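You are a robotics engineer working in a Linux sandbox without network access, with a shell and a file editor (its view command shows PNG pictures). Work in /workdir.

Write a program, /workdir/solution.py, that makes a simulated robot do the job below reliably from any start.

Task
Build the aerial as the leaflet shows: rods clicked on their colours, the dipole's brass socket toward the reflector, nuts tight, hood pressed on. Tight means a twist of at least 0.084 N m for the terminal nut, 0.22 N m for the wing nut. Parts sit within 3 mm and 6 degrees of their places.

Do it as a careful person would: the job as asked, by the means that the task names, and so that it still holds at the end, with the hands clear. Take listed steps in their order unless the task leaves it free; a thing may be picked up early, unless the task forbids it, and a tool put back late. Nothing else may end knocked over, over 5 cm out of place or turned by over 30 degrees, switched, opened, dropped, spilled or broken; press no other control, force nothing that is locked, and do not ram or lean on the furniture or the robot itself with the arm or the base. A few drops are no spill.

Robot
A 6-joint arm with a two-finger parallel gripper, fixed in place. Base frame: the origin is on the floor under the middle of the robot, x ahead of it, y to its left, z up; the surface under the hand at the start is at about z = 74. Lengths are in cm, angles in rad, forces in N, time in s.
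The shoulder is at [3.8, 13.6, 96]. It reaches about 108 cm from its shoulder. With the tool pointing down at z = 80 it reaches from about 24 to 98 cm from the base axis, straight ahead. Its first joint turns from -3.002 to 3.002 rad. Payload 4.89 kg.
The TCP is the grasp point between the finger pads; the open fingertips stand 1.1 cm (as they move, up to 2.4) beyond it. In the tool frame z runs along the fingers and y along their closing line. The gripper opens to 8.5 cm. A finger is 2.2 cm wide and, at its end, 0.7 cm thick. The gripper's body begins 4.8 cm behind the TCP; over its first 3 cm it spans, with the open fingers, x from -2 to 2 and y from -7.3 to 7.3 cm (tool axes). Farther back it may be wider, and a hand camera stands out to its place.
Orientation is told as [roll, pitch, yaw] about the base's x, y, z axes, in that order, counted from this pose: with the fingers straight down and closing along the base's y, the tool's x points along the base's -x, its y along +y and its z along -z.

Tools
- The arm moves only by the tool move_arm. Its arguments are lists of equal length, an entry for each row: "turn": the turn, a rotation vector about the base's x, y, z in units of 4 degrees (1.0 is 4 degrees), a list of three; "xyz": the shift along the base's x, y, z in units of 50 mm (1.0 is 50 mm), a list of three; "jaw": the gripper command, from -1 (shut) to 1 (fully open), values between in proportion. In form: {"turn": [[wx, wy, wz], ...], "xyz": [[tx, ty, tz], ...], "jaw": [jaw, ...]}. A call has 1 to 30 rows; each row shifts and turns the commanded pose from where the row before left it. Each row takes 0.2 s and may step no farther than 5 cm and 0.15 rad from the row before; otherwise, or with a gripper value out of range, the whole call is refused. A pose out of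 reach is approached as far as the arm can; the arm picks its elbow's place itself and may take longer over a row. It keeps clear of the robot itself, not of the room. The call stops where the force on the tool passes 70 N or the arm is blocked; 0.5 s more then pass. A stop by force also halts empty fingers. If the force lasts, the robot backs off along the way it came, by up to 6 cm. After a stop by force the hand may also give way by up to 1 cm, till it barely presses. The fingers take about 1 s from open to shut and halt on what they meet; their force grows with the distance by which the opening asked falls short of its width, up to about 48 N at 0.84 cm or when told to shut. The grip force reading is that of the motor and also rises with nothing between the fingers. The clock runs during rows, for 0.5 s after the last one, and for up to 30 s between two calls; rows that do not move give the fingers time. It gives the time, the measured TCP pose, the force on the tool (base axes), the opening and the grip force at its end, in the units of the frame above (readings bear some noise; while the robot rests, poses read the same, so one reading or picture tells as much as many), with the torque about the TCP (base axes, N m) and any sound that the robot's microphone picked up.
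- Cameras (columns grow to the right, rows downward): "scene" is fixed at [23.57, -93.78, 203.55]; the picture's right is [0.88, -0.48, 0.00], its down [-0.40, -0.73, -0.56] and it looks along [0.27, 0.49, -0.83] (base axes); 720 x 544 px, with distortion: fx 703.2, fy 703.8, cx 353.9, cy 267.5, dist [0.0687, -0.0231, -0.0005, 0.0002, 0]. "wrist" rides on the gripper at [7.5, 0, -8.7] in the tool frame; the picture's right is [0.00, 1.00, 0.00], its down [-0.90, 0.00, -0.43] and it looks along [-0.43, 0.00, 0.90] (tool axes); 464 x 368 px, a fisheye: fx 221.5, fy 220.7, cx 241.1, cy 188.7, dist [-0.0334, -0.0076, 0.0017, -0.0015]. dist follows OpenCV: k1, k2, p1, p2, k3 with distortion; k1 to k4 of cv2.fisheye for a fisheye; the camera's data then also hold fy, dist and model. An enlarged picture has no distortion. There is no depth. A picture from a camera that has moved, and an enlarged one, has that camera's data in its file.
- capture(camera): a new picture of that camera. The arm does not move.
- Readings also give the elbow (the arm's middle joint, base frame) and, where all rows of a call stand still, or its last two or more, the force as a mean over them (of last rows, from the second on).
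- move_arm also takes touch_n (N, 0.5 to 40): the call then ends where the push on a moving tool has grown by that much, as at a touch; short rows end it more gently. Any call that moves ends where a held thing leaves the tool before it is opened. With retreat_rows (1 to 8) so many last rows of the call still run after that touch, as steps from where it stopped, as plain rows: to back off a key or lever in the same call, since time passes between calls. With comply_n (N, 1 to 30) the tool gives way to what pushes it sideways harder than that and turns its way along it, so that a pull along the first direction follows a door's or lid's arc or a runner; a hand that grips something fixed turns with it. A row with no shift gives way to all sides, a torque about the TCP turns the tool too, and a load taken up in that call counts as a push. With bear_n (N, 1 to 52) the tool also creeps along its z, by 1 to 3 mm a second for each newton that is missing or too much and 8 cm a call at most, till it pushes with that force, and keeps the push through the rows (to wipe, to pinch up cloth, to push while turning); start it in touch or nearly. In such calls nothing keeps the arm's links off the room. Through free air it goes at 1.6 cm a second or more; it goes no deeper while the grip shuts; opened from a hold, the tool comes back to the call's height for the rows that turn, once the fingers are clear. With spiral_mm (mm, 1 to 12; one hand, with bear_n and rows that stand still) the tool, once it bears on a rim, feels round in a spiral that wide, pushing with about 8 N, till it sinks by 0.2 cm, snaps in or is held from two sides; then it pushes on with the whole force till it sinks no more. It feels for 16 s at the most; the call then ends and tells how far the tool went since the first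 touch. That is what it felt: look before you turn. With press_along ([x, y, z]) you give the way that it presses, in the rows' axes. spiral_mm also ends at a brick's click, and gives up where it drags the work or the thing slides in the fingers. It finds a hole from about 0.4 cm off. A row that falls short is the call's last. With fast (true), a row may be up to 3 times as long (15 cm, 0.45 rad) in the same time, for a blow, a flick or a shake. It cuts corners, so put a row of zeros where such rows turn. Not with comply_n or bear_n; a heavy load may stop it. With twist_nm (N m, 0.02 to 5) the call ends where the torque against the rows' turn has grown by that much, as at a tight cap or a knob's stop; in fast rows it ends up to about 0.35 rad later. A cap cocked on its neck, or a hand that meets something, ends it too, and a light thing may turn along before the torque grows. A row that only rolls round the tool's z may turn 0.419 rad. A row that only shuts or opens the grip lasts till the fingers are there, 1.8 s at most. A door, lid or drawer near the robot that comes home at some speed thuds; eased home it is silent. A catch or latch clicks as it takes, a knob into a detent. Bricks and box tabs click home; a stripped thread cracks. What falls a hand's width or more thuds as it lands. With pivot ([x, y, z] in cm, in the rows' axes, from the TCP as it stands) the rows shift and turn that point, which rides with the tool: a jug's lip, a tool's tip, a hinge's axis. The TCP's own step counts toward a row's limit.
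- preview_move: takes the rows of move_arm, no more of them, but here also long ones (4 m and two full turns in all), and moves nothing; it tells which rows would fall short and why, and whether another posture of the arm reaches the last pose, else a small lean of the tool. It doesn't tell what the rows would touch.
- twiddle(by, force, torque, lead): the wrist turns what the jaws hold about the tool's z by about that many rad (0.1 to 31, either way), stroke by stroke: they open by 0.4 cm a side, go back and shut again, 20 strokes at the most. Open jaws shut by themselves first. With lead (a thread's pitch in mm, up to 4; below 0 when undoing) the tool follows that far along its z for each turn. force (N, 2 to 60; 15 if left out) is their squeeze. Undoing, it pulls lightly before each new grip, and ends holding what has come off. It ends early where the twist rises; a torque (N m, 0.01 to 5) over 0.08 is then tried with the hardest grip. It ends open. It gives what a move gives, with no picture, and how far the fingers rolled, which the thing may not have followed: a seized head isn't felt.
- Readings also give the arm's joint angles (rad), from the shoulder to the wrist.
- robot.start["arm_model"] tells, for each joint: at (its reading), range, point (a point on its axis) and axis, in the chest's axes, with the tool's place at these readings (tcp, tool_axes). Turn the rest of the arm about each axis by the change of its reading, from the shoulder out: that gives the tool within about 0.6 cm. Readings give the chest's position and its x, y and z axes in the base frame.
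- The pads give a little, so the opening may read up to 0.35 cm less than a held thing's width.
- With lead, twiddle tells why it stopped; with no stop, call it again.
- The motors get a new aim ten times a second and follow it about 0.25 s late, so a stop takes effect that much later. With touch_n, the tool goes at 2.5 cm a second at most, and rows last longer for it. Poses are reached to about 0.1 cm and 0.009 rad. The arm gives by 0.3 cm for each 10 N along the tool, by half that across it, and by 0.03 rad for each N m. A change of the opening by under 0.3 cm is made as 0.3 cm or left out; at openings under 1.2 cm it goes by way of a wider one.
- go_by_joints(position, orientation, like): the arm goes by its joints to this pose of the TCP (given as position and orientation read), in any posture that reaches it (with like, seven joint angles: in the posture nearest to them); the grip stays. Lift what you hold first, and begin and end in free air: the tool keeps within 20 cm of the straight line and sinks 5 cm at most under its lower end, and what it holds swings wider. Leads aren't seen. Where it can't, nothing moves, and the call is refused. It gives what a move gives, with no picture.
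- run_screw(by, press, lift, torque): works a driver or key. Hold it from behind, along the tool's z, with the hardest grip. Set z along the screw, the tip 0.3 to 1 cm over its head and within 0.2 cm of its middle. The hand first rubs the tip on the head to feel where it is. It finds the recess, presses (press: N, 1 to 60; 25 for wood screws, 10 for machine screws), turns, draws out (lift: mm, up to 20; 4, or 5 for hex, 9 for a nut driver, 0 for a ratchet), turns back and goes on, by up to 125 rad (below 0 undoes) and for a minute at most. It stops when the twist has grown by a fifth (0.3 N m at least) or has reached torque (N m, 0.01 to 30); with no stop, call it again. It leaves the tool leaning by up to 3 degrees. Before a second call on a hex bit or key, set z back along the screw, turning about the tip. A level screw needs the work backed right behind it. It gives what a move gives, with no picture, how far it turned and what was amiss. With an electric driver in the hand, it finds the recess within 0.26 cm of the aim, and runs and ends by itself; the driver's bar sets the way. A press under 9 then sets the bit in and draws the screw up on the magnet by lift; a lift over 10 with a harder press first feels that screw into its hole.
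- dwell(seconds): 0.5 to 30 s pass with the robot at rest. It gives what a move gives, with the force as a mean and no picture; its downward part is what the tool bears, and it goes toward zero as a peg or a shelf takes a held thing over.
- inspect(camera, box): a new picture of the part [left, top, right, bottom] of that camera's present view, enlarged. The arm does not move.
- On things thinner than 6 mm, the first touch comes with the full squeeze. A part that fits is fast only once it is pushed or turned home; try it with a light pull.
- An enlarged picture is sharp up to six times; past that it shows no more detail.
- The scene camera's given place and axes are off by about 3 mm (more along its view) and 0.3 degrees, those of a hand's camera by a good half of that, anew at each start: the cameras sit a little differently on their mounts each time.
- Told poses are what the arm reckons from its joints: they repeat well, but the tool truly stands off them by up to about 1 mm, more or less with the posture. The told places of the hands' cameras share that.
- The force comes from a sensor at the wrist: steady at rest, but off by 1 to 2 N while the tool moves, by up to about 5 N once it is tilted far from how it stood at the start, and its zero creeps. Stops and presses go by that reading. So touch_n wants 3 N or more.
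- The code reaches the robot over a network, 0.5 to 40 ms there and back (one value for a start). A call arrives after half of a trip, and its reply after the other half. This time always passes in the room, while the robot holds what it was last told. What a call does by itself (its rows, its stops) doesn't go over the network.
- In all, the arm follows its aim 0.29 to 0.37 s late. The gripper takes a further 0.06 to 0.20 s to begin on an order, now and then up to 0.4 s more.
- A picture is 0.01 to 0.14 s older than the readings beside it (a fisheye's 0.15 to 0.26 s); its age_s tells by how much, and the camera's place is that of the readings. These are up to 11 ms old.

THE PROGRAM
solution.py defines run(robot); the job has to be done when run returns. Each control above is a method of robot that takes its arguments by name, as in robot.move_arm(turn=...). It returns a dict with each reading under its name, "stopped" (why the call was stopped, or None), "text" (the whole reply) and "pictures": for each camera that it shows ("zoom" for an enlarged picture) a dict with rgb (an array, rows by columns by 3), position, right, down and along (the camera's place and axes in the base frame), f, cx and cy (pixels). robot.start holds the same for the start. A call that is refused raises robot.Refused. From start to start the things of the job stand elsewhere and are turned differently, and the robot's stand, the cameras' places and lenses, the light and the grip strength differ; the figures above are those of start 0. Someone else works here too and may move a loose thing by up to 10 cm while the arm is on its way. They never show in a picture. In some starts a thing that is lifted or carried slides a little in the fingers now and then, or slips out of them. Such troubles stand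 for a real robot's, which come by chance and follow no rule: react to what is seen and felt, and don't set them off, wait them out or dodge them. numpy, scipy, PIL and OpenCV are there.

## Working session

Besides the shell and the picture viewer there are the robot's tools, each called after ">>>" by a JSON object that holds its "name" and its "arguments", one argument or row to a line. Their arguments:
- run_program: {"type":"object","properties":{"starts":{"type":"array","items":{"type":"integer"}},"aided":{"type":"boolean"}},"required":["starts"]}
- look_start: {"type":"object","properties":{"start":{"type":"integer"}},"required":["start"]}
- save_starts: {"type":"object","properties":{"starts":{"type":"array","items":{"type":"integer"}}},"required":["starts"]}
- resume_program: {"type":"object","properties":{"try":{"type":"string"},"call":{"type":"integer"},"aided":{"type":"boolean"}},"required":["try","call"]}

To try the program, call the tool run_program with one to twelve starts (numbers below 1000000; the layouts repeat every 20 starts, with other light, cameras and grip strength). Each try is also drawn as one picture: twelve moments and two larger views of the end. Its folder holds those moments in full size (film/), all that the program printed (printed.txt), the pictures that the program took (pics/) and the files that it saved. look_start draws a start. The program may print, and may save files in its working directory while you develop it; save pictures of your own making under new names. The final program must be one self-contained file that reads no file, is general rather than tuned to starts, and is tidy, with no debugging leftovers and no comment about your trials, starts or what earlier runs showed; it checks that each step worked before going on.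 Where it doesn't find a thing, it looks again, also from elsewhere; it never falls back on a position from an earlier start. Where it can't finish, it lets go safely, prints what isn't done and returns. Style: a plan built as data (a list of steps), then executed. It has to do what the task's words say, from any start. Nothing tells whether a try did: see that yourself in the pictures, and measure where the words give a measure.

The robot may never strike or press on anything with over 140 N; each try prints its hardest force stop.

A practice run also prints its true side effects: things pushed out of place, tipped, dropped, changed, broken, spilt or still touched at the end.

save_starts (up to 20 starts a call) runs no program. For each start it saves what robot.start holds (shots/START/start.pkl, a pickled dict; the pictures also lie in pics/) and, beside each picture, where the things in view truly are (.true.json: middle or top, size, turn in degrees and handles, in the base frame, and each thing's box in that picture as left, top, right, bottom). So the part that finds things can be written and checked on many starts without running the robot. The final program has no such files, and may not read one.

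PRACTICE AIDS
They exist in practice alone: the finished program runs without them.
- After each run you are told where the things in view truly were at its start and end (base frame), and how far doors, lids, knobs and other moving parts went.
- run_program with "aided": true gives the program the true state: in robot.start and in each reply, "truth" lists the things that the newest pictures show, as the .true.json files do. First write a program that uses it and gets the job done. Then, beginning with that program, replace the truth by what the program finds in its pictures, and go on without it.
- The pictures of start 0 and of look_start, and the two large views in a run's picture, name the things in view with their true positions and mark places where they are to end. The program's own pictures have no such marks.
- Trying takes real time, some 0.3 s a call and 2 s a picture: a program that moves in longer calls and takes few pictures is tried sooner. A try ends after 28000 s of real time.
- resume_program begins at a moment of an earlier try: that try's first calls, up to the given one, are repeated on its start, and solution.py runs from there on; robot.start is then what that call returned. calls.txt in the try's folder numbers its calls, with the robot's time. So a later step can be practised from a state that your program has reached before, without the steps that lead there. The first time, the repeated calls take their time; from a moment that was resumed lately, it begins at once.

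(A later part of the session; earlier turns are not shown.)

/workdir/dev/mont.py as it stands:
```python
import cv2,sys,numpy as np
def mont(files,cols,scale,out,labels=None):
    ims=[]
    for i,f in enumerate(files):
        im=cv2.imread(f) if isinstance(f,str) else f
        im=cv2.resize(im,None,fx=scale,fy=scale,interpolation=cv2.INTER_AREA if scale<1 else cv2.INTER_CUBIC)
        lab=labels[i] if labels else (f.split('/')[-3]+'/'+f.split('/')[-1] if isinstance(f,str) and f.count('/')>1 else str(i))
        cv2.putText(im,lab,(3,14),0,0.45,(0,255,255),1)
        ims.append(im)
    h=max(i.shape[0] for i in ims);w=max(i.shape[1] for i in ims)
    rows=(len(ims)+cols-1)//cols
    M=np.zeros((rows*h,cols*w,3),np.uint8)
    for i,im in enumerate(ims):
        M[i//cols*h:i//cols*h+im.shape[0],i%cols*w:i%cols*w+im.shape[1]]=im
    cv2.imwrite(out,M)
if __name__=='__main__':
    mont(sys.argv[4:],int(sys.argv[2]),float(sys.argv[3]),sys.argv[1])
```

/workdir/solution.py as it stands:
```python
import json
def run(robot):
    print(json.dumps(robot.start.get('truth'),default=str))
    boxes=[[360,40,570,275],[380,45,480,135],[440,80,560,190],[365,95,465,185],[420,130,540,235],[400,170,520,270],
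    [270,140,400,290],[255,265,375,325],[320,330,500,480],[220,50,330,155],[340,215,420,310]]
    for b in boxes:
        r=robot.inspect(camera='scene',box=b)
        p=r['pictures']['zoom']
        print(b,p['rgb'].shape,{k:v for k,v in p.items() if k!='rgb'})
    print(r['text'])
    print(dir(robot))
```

View /workdir/tmp/m1.png

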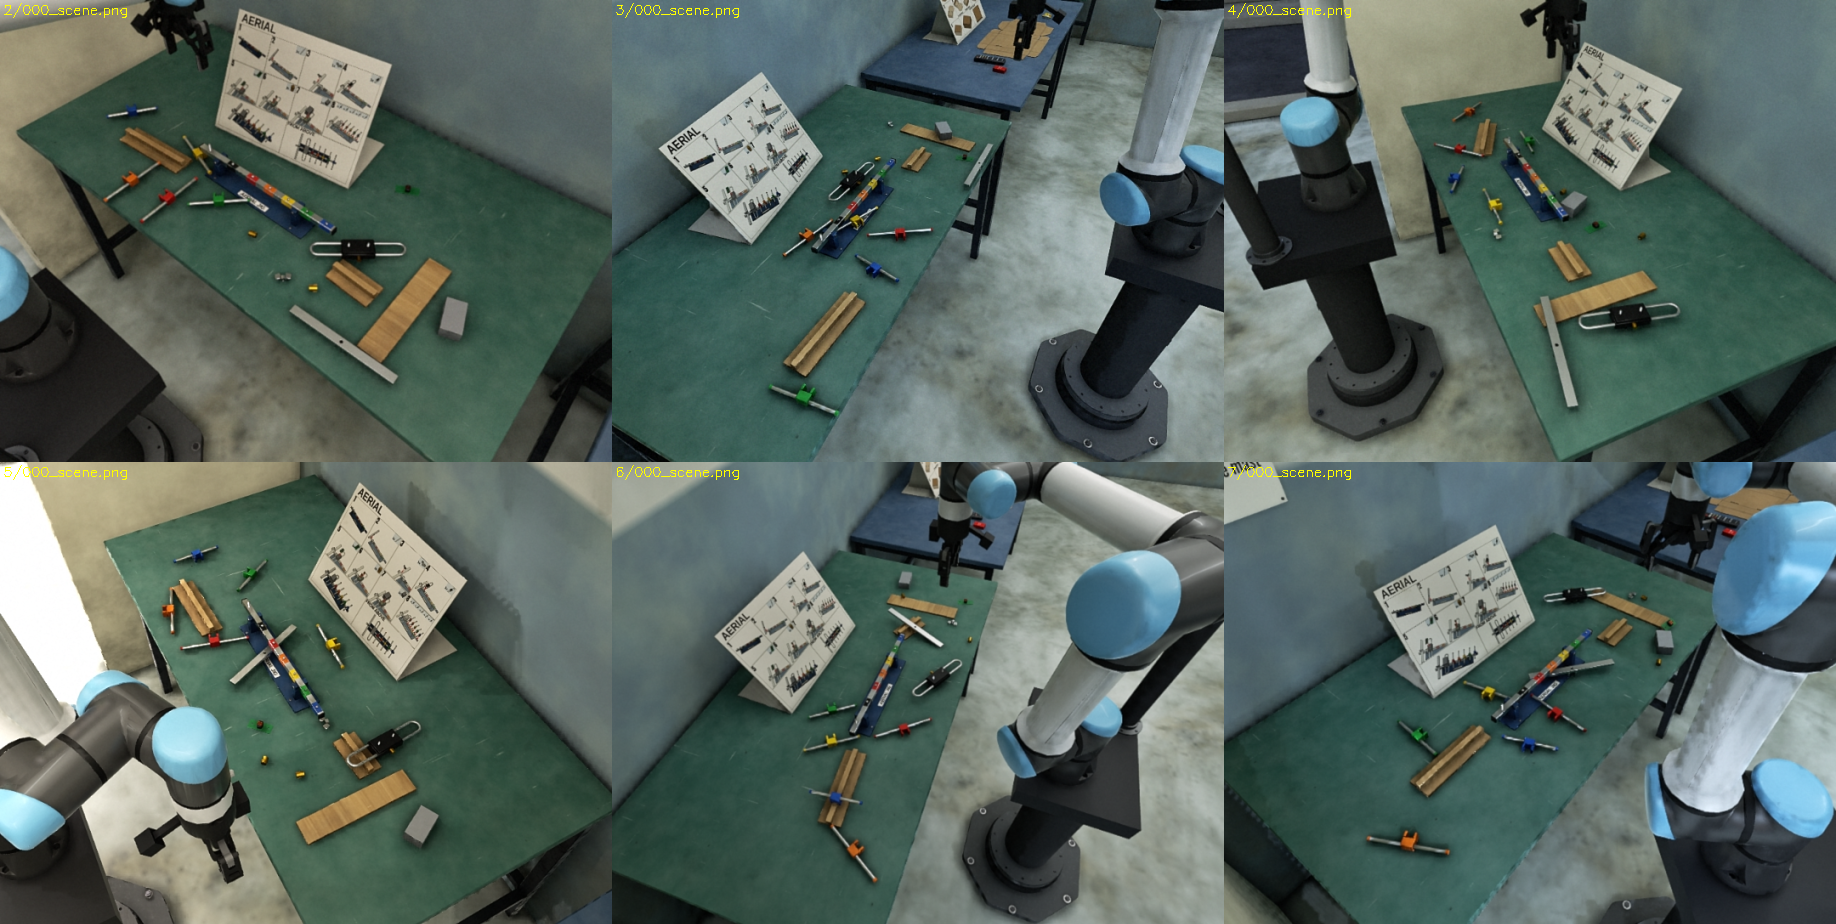

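View /workdir/tmp/m2.png

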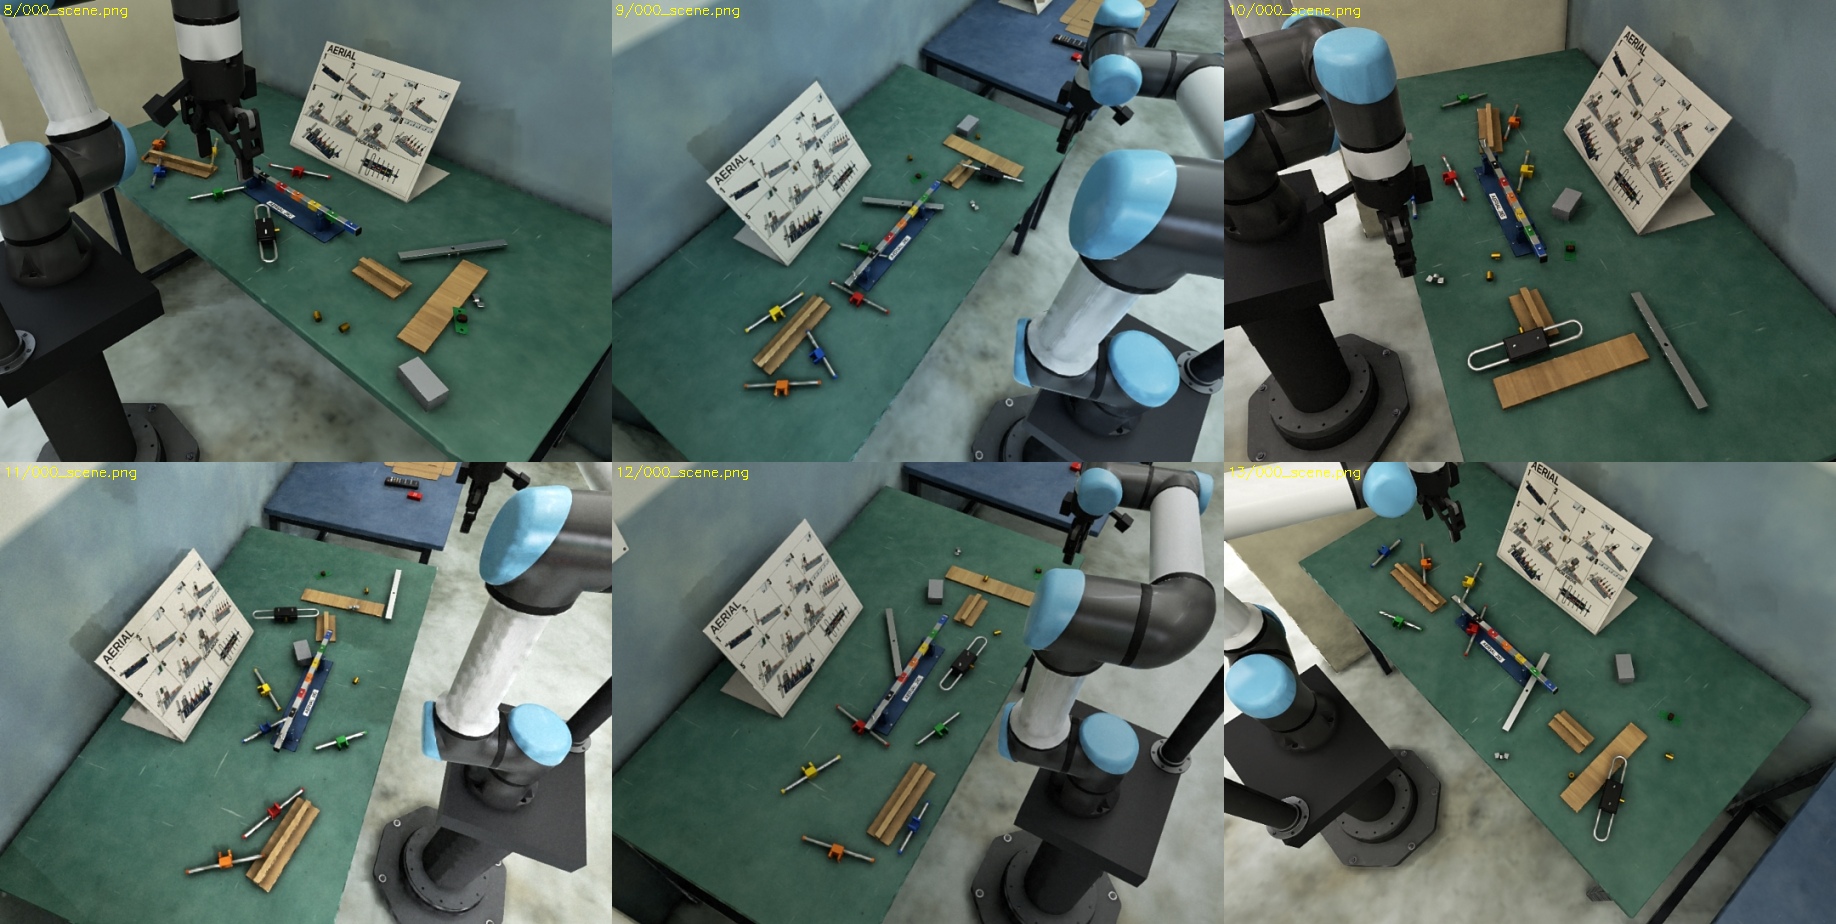

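View /workdir/tmp/m3.png

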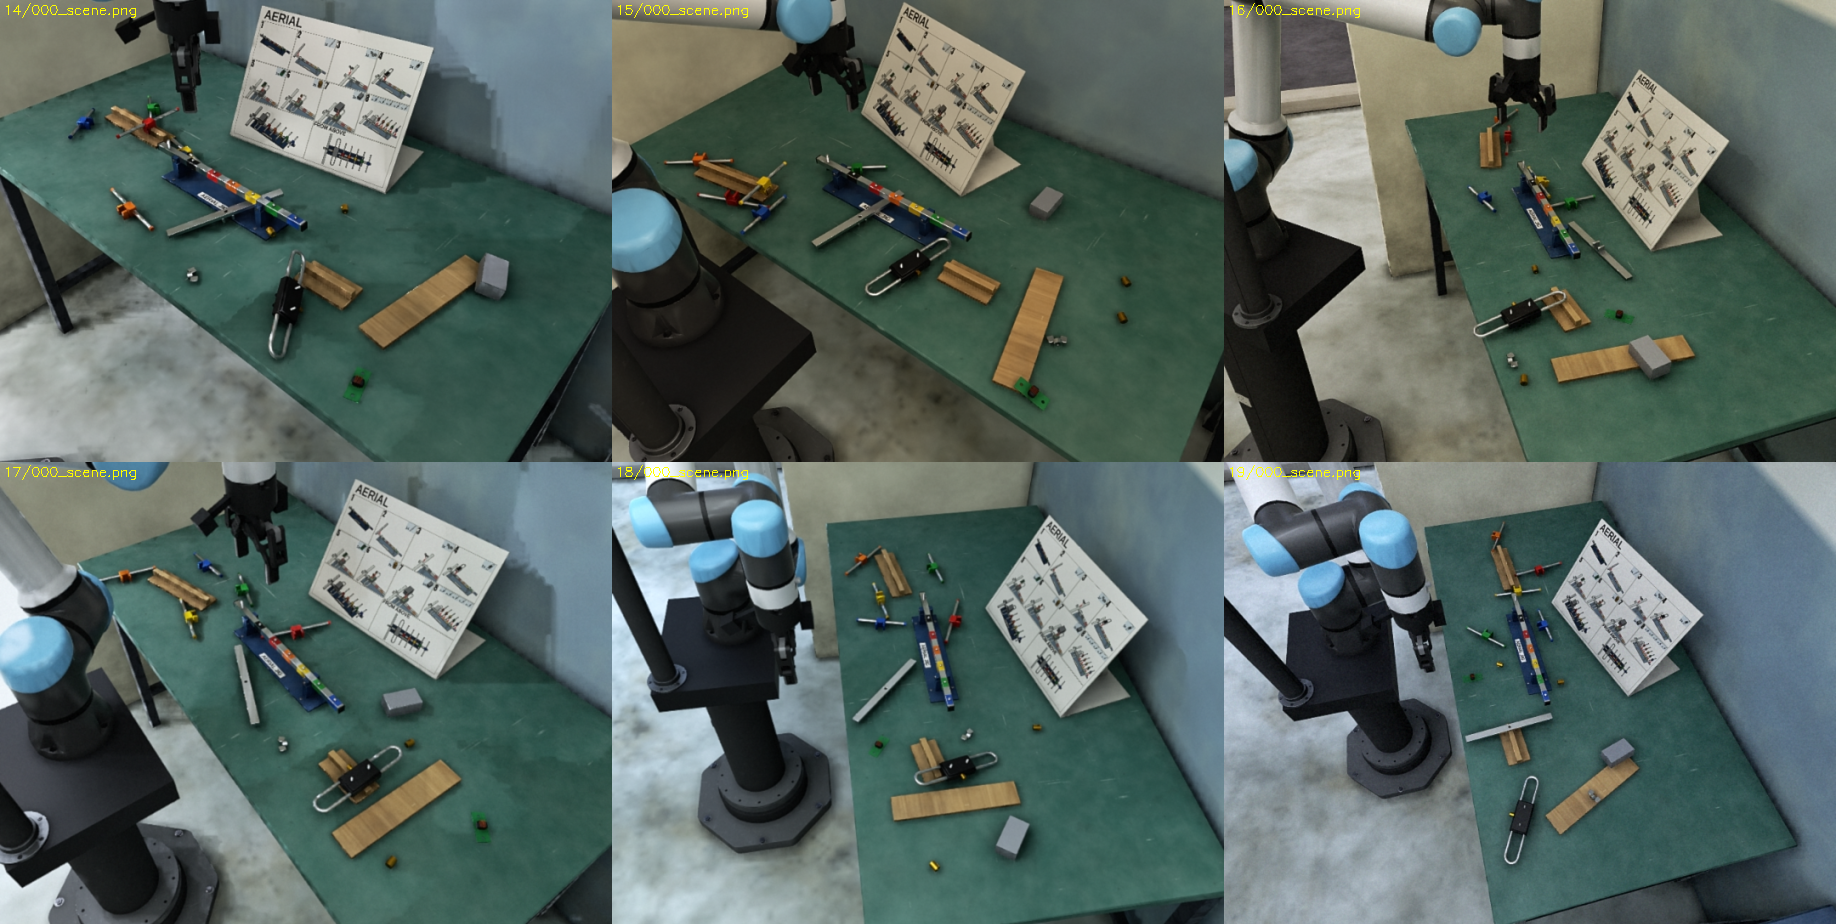

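```bash
cd /workdir; cat > dev/base0.py <<'EOF'
import json, time, pickle, os
import numpy as np, cv2
from scipy.spatial.transform import Rotation as Rot
R0=np.diag([-1.,1.,-1.])
def rv(v): return Rot.from_rotvec(v).as_matrix()
def Rz(a): return rv([0,0,a])
class Arm:
    def __init__(s,robot):
        s.r=robot; s.jaw=1.0; s.take(robot.start)
    def take(s,d):
        s.d=d; s.p=np.array(d['position']); s.R=Rot.from_euler('xyz',d['orientation']).as_matrix()@R0; return d
    def move(s,p,R=None,jaw=None,step=4.5,astep=0.14,**kw):
        R=s.R if R is None else R
        if jaw is not None: s.jaw=jaw
        dp=np.array(p)-s.p; w=Rot.from_matrix(R@s.R.T).as_rotvec()
        n=int(max(1,np.ceil(np.linalg.norm(dp)/step),np.ceil(np.linalg.norm(w)/astep)))
        k=n
        while k>0:
            m=min(k,30); k-=m
            d=s.take(s.r.move_arm(turn=[list(w/n/np.radians(4))]*m,xyz=[list(dp/n/5)]*m,jaw=[s.jaw]*m,**kw))
            if d['stopped']: print('STOP',d['text']); break
        return d
    def grip(s,jaw,rows=1):
        s.jaw=jaw
        return s.take(s.r.move_arm(turn=[[0,0,0]]*rows,xyz=[[0,0,0]]*rows,jaw=[jaw]*rows))
    def wpix(s,P):
        c=s.R.T@(np.array(P)-s.p)-np.array([7.5,0,-8.7])
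        v=np.array([c[1],c@[-0.9026,0,-0.4305],c@[-0.4305,0,0.9026]])
        r=np.hypot(v[0],v[1]); th=np.arctan2(r,v[2]); td=th*(1-0.0334*th**2-0.0076*th**4)
        return 241.1+221.5*td*v[0]/r,188.7+220.7*td*v[1]/r,np.linalg.norm(v)
    def zoom(s,P,rad):
        u,v,dist=s.wpix(P); h=max(221*rad/dist,30.6); w=h*464/368
        box=[max(0,u-w),max(0,v-h),min(464,u+w),min(368,v+h)]
        return s.r.inspect(camera='wrist',box=[float(b) for b in box])['pictures']['zoom']
    def look_pose(s,P,dist,yaw,tilt=0.):
        R=Rz(yaw)@rv([0,tilt,0])@R0
        cam=np.array(P)-dist*(R@[-0.4305,0,0.9026])
        return cam-R@[7.5,0,-8.7],R
EOF
cat dev/base0.py > solution.py; cat >> solution.py <<'EOF'
def run(robot):
    a=Arm(robot)
    t0=time.time()
    d=a.move([52,0,100]); print(d['text']); print(d.keys(), time.time()-t0, list(d.get('pictures',{})))
    things=[('wing',[55.7,-36.3,74.7],2.6),('nut',[70.7,-29,74.6],1.6),('dip',[53.4,-20,76.1],7),('blue',[53.7,5.4,75],3),('refl',[51.2,-50.9,75],3.5),('hood',[66.8,-51,76.1],5.5)]
    for name,P,rad in things:
        for yaw,tilt in [(0,0.44),(-1.4,-0.3),(0.0,-0.3),(1.4,-0.3)]:
            p,R=a.look_pose(P,19,yaw,tilt)
            a.move([p[0],p[1],max(p[2],86)],R); d=a.move(p,R)
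            t0=time.time()
            z=a.zoom(P,rad)
            print(name,yaw,tilt,d['t'],np.round(a.p-p,2),d['joint angles'],z['rgb'].shape,z['f'],round(time.time()-t0,2))
        a.move([a.p[0],a.p[1],95],R0)
    robot.capture(camera='wrist')
EOF
```

```text
(no output)
```

>>> {"name": "run_program", "arguments": {
  "starts": [0]
}}

```text
start 0: the program ran to its end; ended at 106 s after 80 calls; force stops 0; side effects: none; picture: runs/005_start0/film.png
truly, at the start (base frame, cm): reflector bar middle [51.2, -50.9, 75.0], turned -173.0 degrees; balun board middle [73.3, -10.9, 74.6], turned -63.0 degrees; wing nut middle [55.7, -36.3, 74.7], turned 161.0 degrees; folded dipole middle [53.4, -20.0, 76.1], turned -129.0 degrees; terminal nut middle [80.7, -59.1, 74.6], turned -151.0 degrees; terminal nut middle [70.7, -29.0, 74.6], turned -158.0 degrees; weather hood middle [66.8, -51.0, 76.1], turned 162.0 degrees; director rod middle [73.0, 49.0, 75.0], turned 93.0 degrees; director rod middle [77.2, 43.6, 75.0], turned 49.0 degrees; director rod middle [73.6, 6.1, 75.0], turned 92.0 degrees; director rod middle [62.3, 30.6, 75.0], turned 163.0 degrees; director rod middle [53.7, 5.4, 75.0], turned 56.0 degrees; long batten middle [71.2, 31.7, 75.2], turned -82.0 degrees
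truly, at the end (base frame, cm): reflector bar middle [51.2, -50.9, 75.0], turned -173.0 degrees; balun board middle [73.3, -10.9, 74.6], turned -63.0 degrees; wing nut middle [55.7, -36.3, 74.7], turned 161.0 degrees; folded dipole middle [53.4, -20.0, 76.1], turned -129.0 degrees; terminal nut middle [80.7, -59.1, 74.6], turned -151.0 degrees; terminal nut middle [70.7, -29.0, 74.6], turned -158.0 degrees; weather hood middle [66.8, -51.0, 76.1], turned 162.0 degrees; director rod middle [73.0, 49.0, 75.0], turned 93.0 degrees; director rod middle [77.2, 43.6, 75.0], turned 49.0 degrees; director rod middle [73.6, 6.1, 75.0], turned 92.0 degrees; director rod middle [62.3, 30.6, 75.0], turned 163.0 degrees; director rod middle [53.7, 5.4, 75.0], turned 56.0 degrees; narrow board middle [64.2, -47.2, 74.4], turned -93.0 degrees; short batten middle [62.8, -35.0, 75.2], turned -90.0 degrees
4, 464, 3) 1307.2 0.42
wing 0.0 -0.3 12.6 [ 0.01  0.02 -0.05] [-0.995, 0.428, 0.0, 2.039, 2.628, 1.325, -0.979] (464, 464, 3) 1307.2 0.41
wing 1.4 -0.3 16.3 [-0.05  0.05  0.07] [-0.97, 0.597, 0.0, 1.609, 1.993, 1.367, -2.391] (464, 464, 3) 1307.2 0.43
nut 0 0.44 22.1 [ 0.05 -0.09 -0.06] [-0.518, 0.984, 0.0, 0.878, 1.475, 1.782, -0.485] (464, 464, 3) 1309.5 0.4
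nut -1.4 -0.3 26.0 [ 0.02 -0.03  0.05] [-0.497, 0.642, 0.0, 1.663, 2.494, 1.805, 0.883] (464, 464, 3) 1307.2 0.86
nut 0.0 -0.3 29.8 [0.02 0.02 0.01] [-0.709, 0.579, 0.0, 1.794, 2.602, 1.377, -0.688] (464, 464, 3) 1307.2 0.44
nut 1.4 -0.3 33.4 [-0.02  0.01 -0.  ] [-0.74, 0.756, 0.0, 1.342, 1.93, 1.314, -2.162] (464, 464, 3) 1307.2 0.44
dip 0 0.44 38.9 [ 0.06 -0.06 -0.03] [-0.529, 0.532, 0.0, 1.665, 1.81, 1.792, -0.487] (464, 464, 3) 432.3 0.42
dip -1.4 -0.3 42.8 [-0.03  0.02 -0.07] [-0.503, 0.283, 0.0, 2.231, 2.702, 1.805, 0.876] (464, 464, 3) 431.5 0.47
dip 0.0 -0.3 46.6 [-0.01  0.1  -0.09] [-0.817, 0.201, 0.0, 2.354, 2.759, 1.353, -0.794] (464, 464, 3) 430.7 0.44
dip 1.4 -0.3 50.2 [-0.02 -0.03  0.02] [-0.833, 0.354, 0.0, 1.974, 2.138, 1.333, -2.262] (464, 464, 3) 434.2 0.49
blue 0 0.44 56.0 [ 0.02 -0.1   0.03] [-0.136, 0.487, 0.0, 1.758, 1.813, 1.621, -0.124] (464, 464, 3) 1140.9 0.44
blue -1.4 -0.3 60.0 [-0.01  0.06 -0.06] [0.047, 0.304, 0.0, 2.18, 2.52, 1.869, 1.443] (464, 464, 3) 1139.1 0.42
blue 0.0 -0.3 63.8 [-0.04 -0.01 -0.  ] [-0.223, 0.176, 0.0, 2.48, 2.946, 1.501, -0.216] (464, 464, 3) 1142.6 0.43
blue 1.4 -0.3 67.4 [0.07 0.01 0.02] [-0.398, 0.236, 0.0, 2.232, 2.395, 1.278, -1.806] (464, 464, 3) 1140.9 0.41
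refl 0 0.44 74.6 [-0.01 -0.01  0.06] [-0.89, 0.833, 0.0, 1.183, 1.726, 1.909, -0.838] (464, 464, 3) 972.8 0.42
refl -1.4 -0.3 78.6 [ 0.04 -0.02  0.04] [-0.979, 0.546, 0.0, 1.859, 2.683, 1.695, 0.403] (464, 464, 3) 967.8 0.42
refl 0.0 -0.3 82.2 [ 0.02 -0.03  0.01] [-1.19, 0.552, 0.0, 1.789, 2.452, 1.29, -1.171] (464, 464, 3) 967.8 0.4
refl 1.4 -0.3 85.9 [ 0.01 -0.02 -0.04] [-1.131, 0.766, 0.0, 1.288, 1.801, 1.403, -2.552] (464, 464, 3) 966.6 0.44
hood 0 0.44 91.5 [-0.02 -0.11  0.01] [-0.754, 1.251, 0.0, 0.323, 1.243, 1.864, -0.705] (464, 464, 3) 585.1 0.42
hood -1.4 -0.3 95.5 [-0.01 -0.03  0.05] [-0.794, 0.745, 0.0, 1.438, 2.429, 1.738, 0.586] (464, 464, 3) 585.5 0.4
hood 0.0 -0.3 99.3 [ 0.01 -0.02  0.01] [-0.979, 0.731, 0.0, 1.442, 2.34, 1.318, -0.963] (464, 464, 3) 585.1 0.45
hood 1.4 -0.3 102.8 [ 0.07 -0.03 -0.02] [-0.96, 1.021, 0.0, 0.78, 1.58, 1.365, -2.386] (464, 464, 3) 584.6 0.42
```

```bash
cd /workdir; head -14 runs/005_start0/printed.txt; ls runs/005_start0/pics | grep png | tr '\n' ' '; F=($(ls runs/005_start0/pics/*zoom.png)); python3 dev/mont.py tmp/m1.png 4 1 ${F[@]:0:12};  python3 dev/mont.py tmp/m2.png 4 1 ${F[@]:12:12}
```

```text
t: 1.7
position: [51.97, 0.06, 100.01]
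orientation: [0.006, 0.0, 0.0]
wrist_force: [0.3, -0.2, -0.1]
moment: [0.03, 0.04, 0.01]
opening: 8.53
grasp_force: 0.1
joint angles: [-0.297, -0.061, 0.0, 2.002, 1.939, 1.567, -0.297]
elbow: [3.79, 1.41, 138.4]
joints allow a turn about the tool's z of: [3.316, -2.618]
chest position: [-0.01, 0.0, 96.0]
chest axes: [[1.0, -0.0001, 0.0], [0.0001, 1.0, 0.0], [0.0, 0.0, 1.0]]
dict_keys(['stopped', 'text', 't', 'position', 'orientation', 'wrist_force', 'moment', 'opening', 'grasp_force', 'joint angles', 'elbow', "joints allow a turn about the tool's z of", 'chest position', 'chest axes', 'pictures']) 1.2189686298370361 []
wing 0 0.44 5.1 [-0.    0.05  0.08] [-0.707, 0.723, 0.0, 1.382, 1.768, 1.854, -0.658] (464, 464, 3) 1309.5 0.85
000_scene.png 000_wrist.png 005_zoom.png 008_zoom.png 012_zoom.png 015_zoom.png 020_zoom.png 024_zoom.png 027_zoom.png 031_zoom.png 036_zoom.png 039_zoom.png 043_zoom.png 046_zoom.png 051_zoom.png 055_zoom.png 058_zoom.png 062_zoom.png 067_zoom.png 070_zoom.png 074_zoom.png 077_zoom.png 082_zoom.png 086_zoom.png 089_zoom.png 093_zoom.png 095_wrist.png 
```

View /workdir/tmp/m1.png

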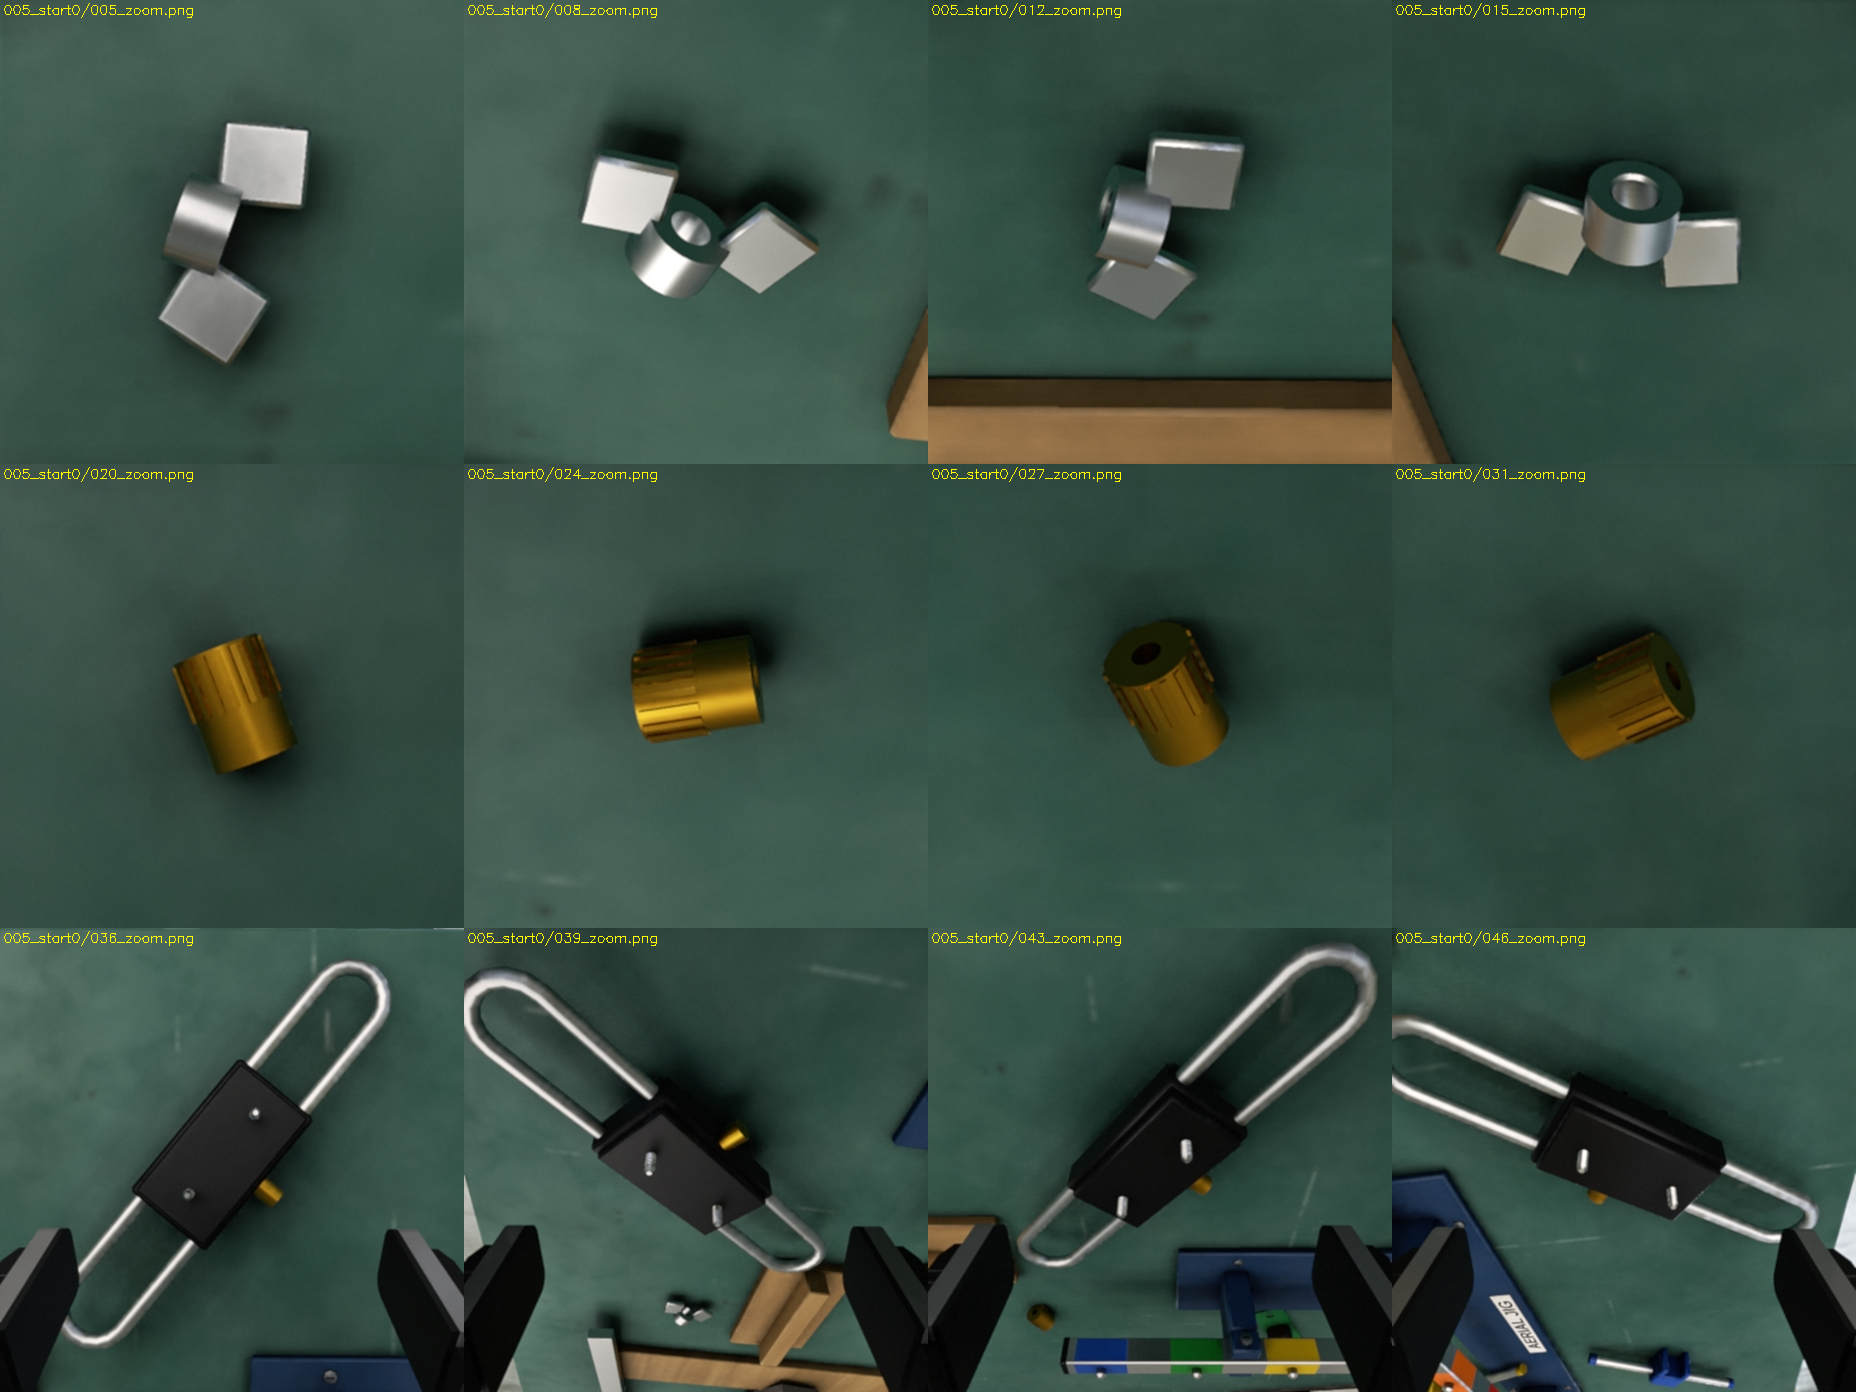

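View /workdir/tmp/m2.png

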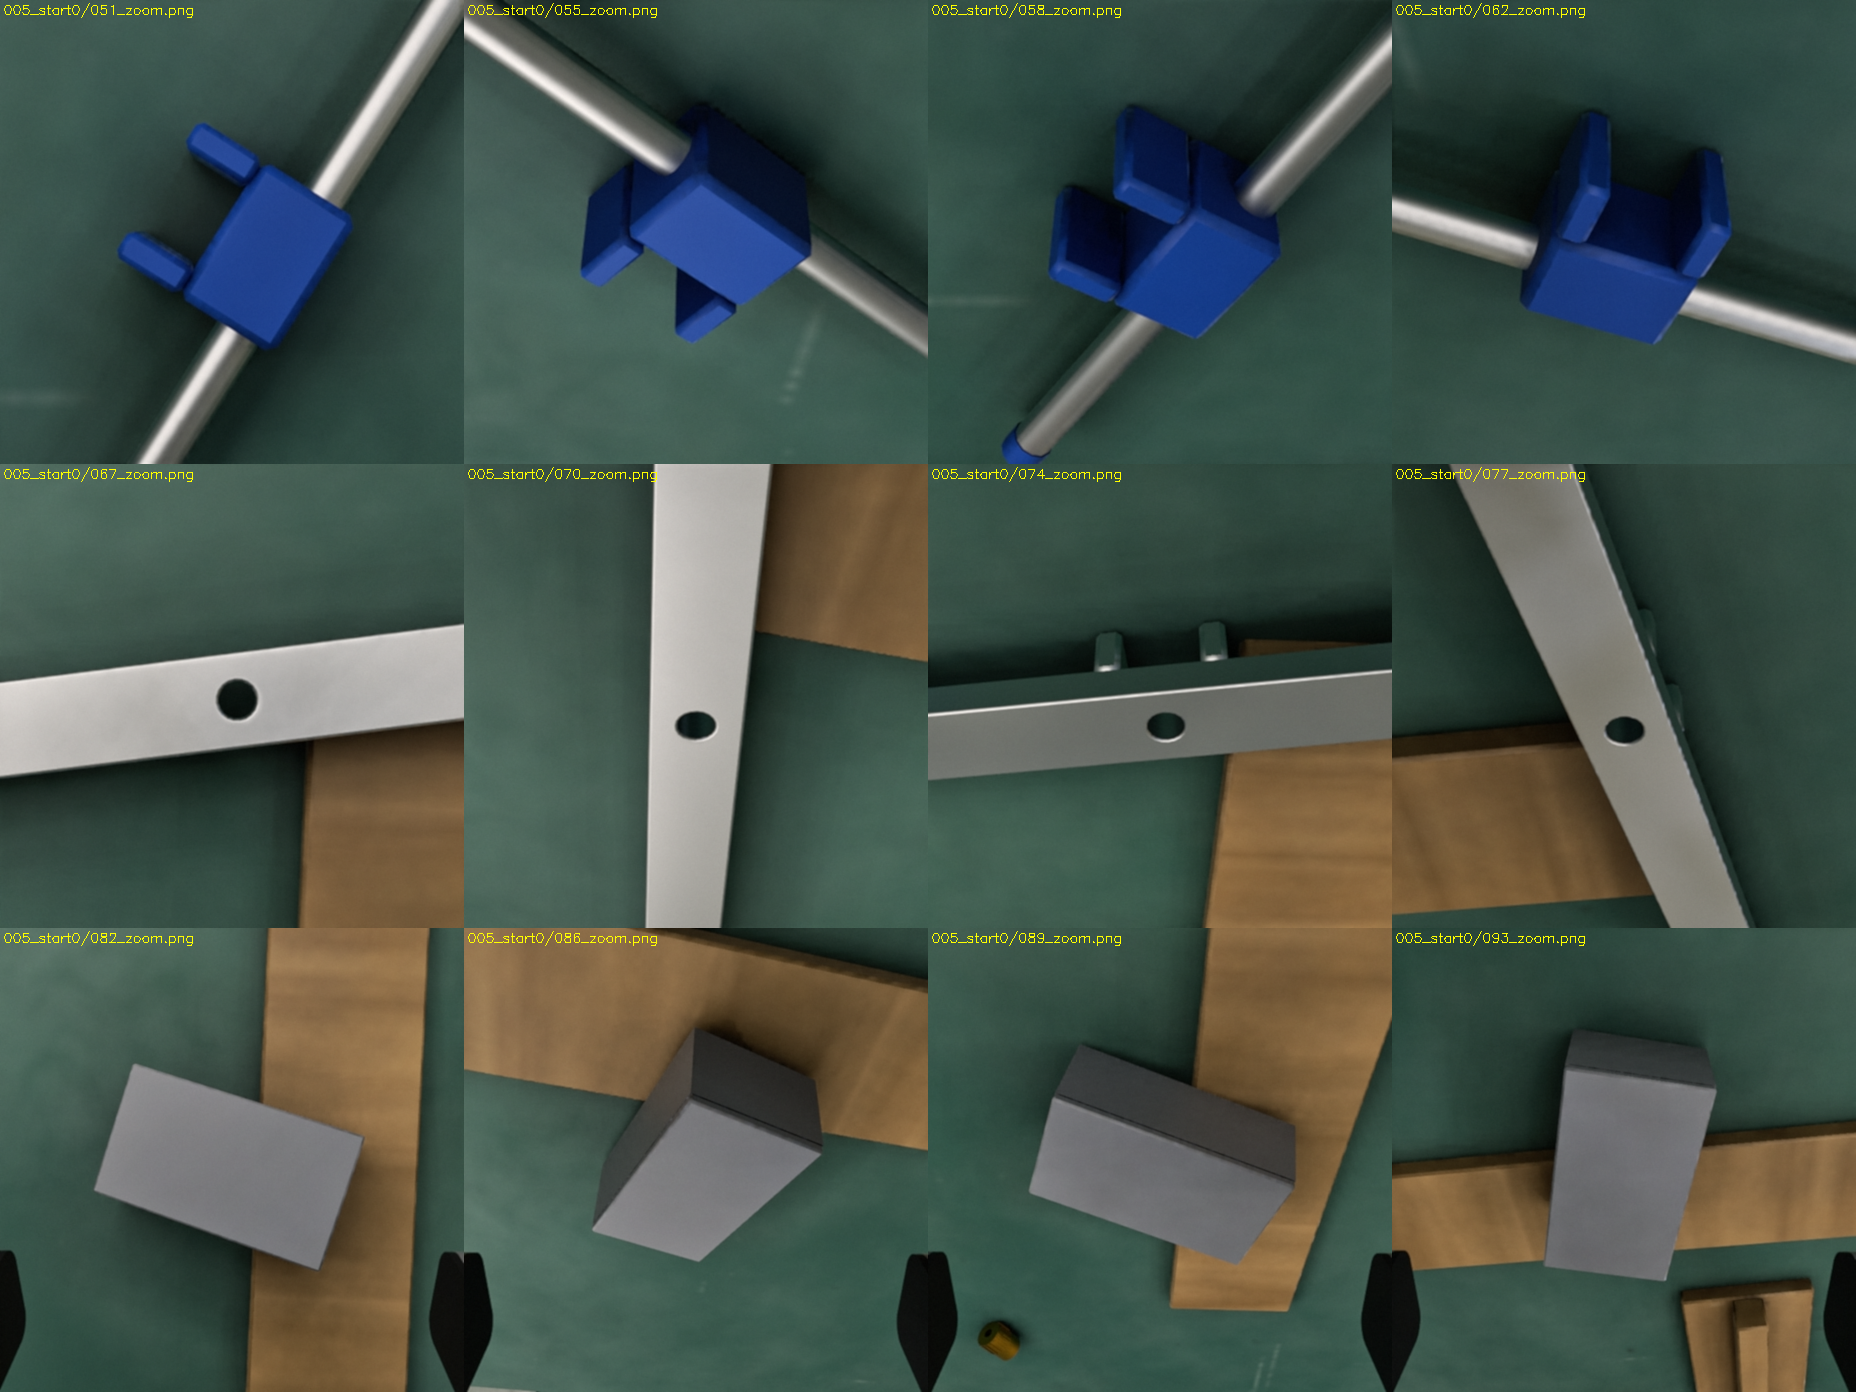

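```bash
cd /workdir; cat dev/base0.py > solution.py; cat >> solution.py <<'EOF'
def spix(cam,P):
    d=np.array(P)-cam['position']; z=d@cam['along']
    return cam['cx']+cam['f']*(d@cam['right'])/z, cam['cy']+cam['f']*(d@cam['down'])/z, z
def run(robot):
    a=Arm(robot)
    sc=robot.start['pictures']['scene']
    def szoom(P,rad):
        u,v,z=spix(sc,P); h=sc['f']*rad/z
        return robot.inspect(camera='scene',box=[float(x) for x in (u-h*1.3,v-h,u+h*1.3,v+h)])
    log=[]
    things=[('stud',[65.5,13,80],5),('mid',[65,0,80],6),('end',[64.5,-18,80],6),('balun',[73.3,-10.9,74.6],4),('long',[71.2,31.7,75],11),('short',[62.8,-35,75],7)]
    for name,P,rad in things:
        for yaw,tilt in [(0,0.44),(-1.4,-0.1),(0.0,-0.45),(1.4,-0.1)]:
            p,R=a.look_pose(P,(20 if rad<10 else 30)+(3 if name=='balun' else 0),yaw,tilt)
            a.move([p[0],p[1],max(p[2],90)],R); d=a.move(p,R)
            z=a.zoom(P,rad)
        a.move([a.p[0],a.p[1],98],R0)
    a.move([50,-25,90],R0)
    for yaw in (0.,-0.5,1.07):
        for jaw in (1,0,-1):
            a.move([50,-25,90],Rz(yaw)@R0); d=a.grip(jaw,3)
            szoom([50,-25,99],14)
            robot.inspect(camera='wrist',box=[120,130,360,368])
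            log.append((d['position'],d['orientation'],d['opening']))
    print(log)
    a.move([50,-10,95],R0)
    a.move([62,-10,92],rv([0,-0.6,0])@R0)
    robot.capture(camera='wrist')
    robot.inspect(camera='wrist',box=[140,90,340,290])
EOF
```

```text
(no output)
```

>>> {"name": "run_program", "arguments": {
  "starts": [0]
}}

```text
start 0: the program ran to its end; ended at 143 s after 119 calls; force stops 0; side effects: none; picture: runs/006_start0/film.png
truly, at the start (base frame, cm): reflector bar middle [51.2, -50.9, 75.0], turned -173.0 degrees; balun board middle [73.3, -10.9, 74.6], turned -63.0 degrees; wing nut middle [55.7, -36.3, 74.7], turned 161.0 degrees; folded dipole middle [53.4, -20.0, 76.1], turned -129.0 degrees; terminal nut middle [80.7, -59.1, 74.6], turned -151.0 degrees; terminal nut middle [70.7, -29.0, 74.6], turned -158.0 degrees; weather hood middle [66.8, -51.0, 76.1], turned 162.0 degrees; director rod middle [73.0, 49.0, 75.0], turned 93.0 degrees; director rod middle [77.2, 43.6, 75.0], turned 49.0 degrees; director rod middle [73.6, 6.1, 75.0], turned 92.0 degrees; director rod middle [62.3, 30.6, 75.0], turned 163.0 degrees; director rod middle [53.7, 5.4, 75.0], turned 56.0 degrees; long batten middle [71.2, 31.7, 75.2], turned -82.0 degrees
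truly, at the end (base frame, cm): reflector bar middle [51.2, -50.9, 75.0], turned -173.0 degrees; balun board middle [73.3, -10.9, 74.6], turned -63.0 degrees; wing nut middle [55.7, -36.3, 74.7], turned 161.0 degrees; folded dipole middle [53.4, -20.0, 76.1], turned -129.0 degrees; terminal nut middle [80.7, -59.1, 74.6], turned -151.0 degrees; terminal nut middle [70.7, -29.0, 74.6], turned -158.0 degrees; weather hood middle [66.8, -51.0, 76.1], turned 162.0 degrees; director rod middle [73.0, 49.0, 75.0], turned 93.0 degrees; director rod middle [77.2, 43.6, 75.0], turned 49.0 degrees; director rod middle [73.6, 6.1, 75.0], turned 92.0 degrees; director rod middle [62.3, 30.6, 75.0], turned 163.0 degrees; director rod middle [53.7, 5.4, 75.0], turned 56.0 degrees; short batten middle [62.8, -35.0, 75.2], turned -90.0 degrees; leaflet middle [96.2, -9.2, 87.3], turned -80.0 degrees; narrow board middle [64.2, -47.2, 74.4], turned -93.0 degrees
[([50.03, -25.09, 89.99], [0.005, -0.005, -0.003], 8.53), ([49.99, -24.94, 89.98], [0.002, 0.007, 0.004], 4.25), ([49.95, -25.02, 90.0], [-0.002, 0.0, -0.005], 0.0), ([50.02, -25.05, 90.0], [-0.002, 0.0, -0.497], 8.53), ([49.98, -25.01, 90.01], [0.0, 0.0, -0.497], 4.28), ([50.01, -24.94, 90.02], [0.0, 0.0, -0.506], 0.0), ([50.02, -24.93, 90.01], [0.005, -0.003, 1.073], 8.5), ([49.99, -25.01, 90.03], [-0.004, -0.004, 1.065], 4.25), ([50.0, -25.0, 90.02], [0.005, 0.005, 1.074], 0.0)]
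```

```bash
cd /workdir; F=($(ls runs/006_start0/pics/*zoom.png)); echo ${#F[@]}; python3 dev/mont.py tmp/m1.png 4 0.9 ${F[@]:0:12};  python3 dev/mont.py tmp/m2.png 4 0.8 ${F[@]:12:12}; python3 dev/mont.py tmp/m3.png 3 0.8 ${F[24]} ${F[26]} ${F[28]} ${F[36]} ${F[38]} ${F[40]}
```

```text
43
```

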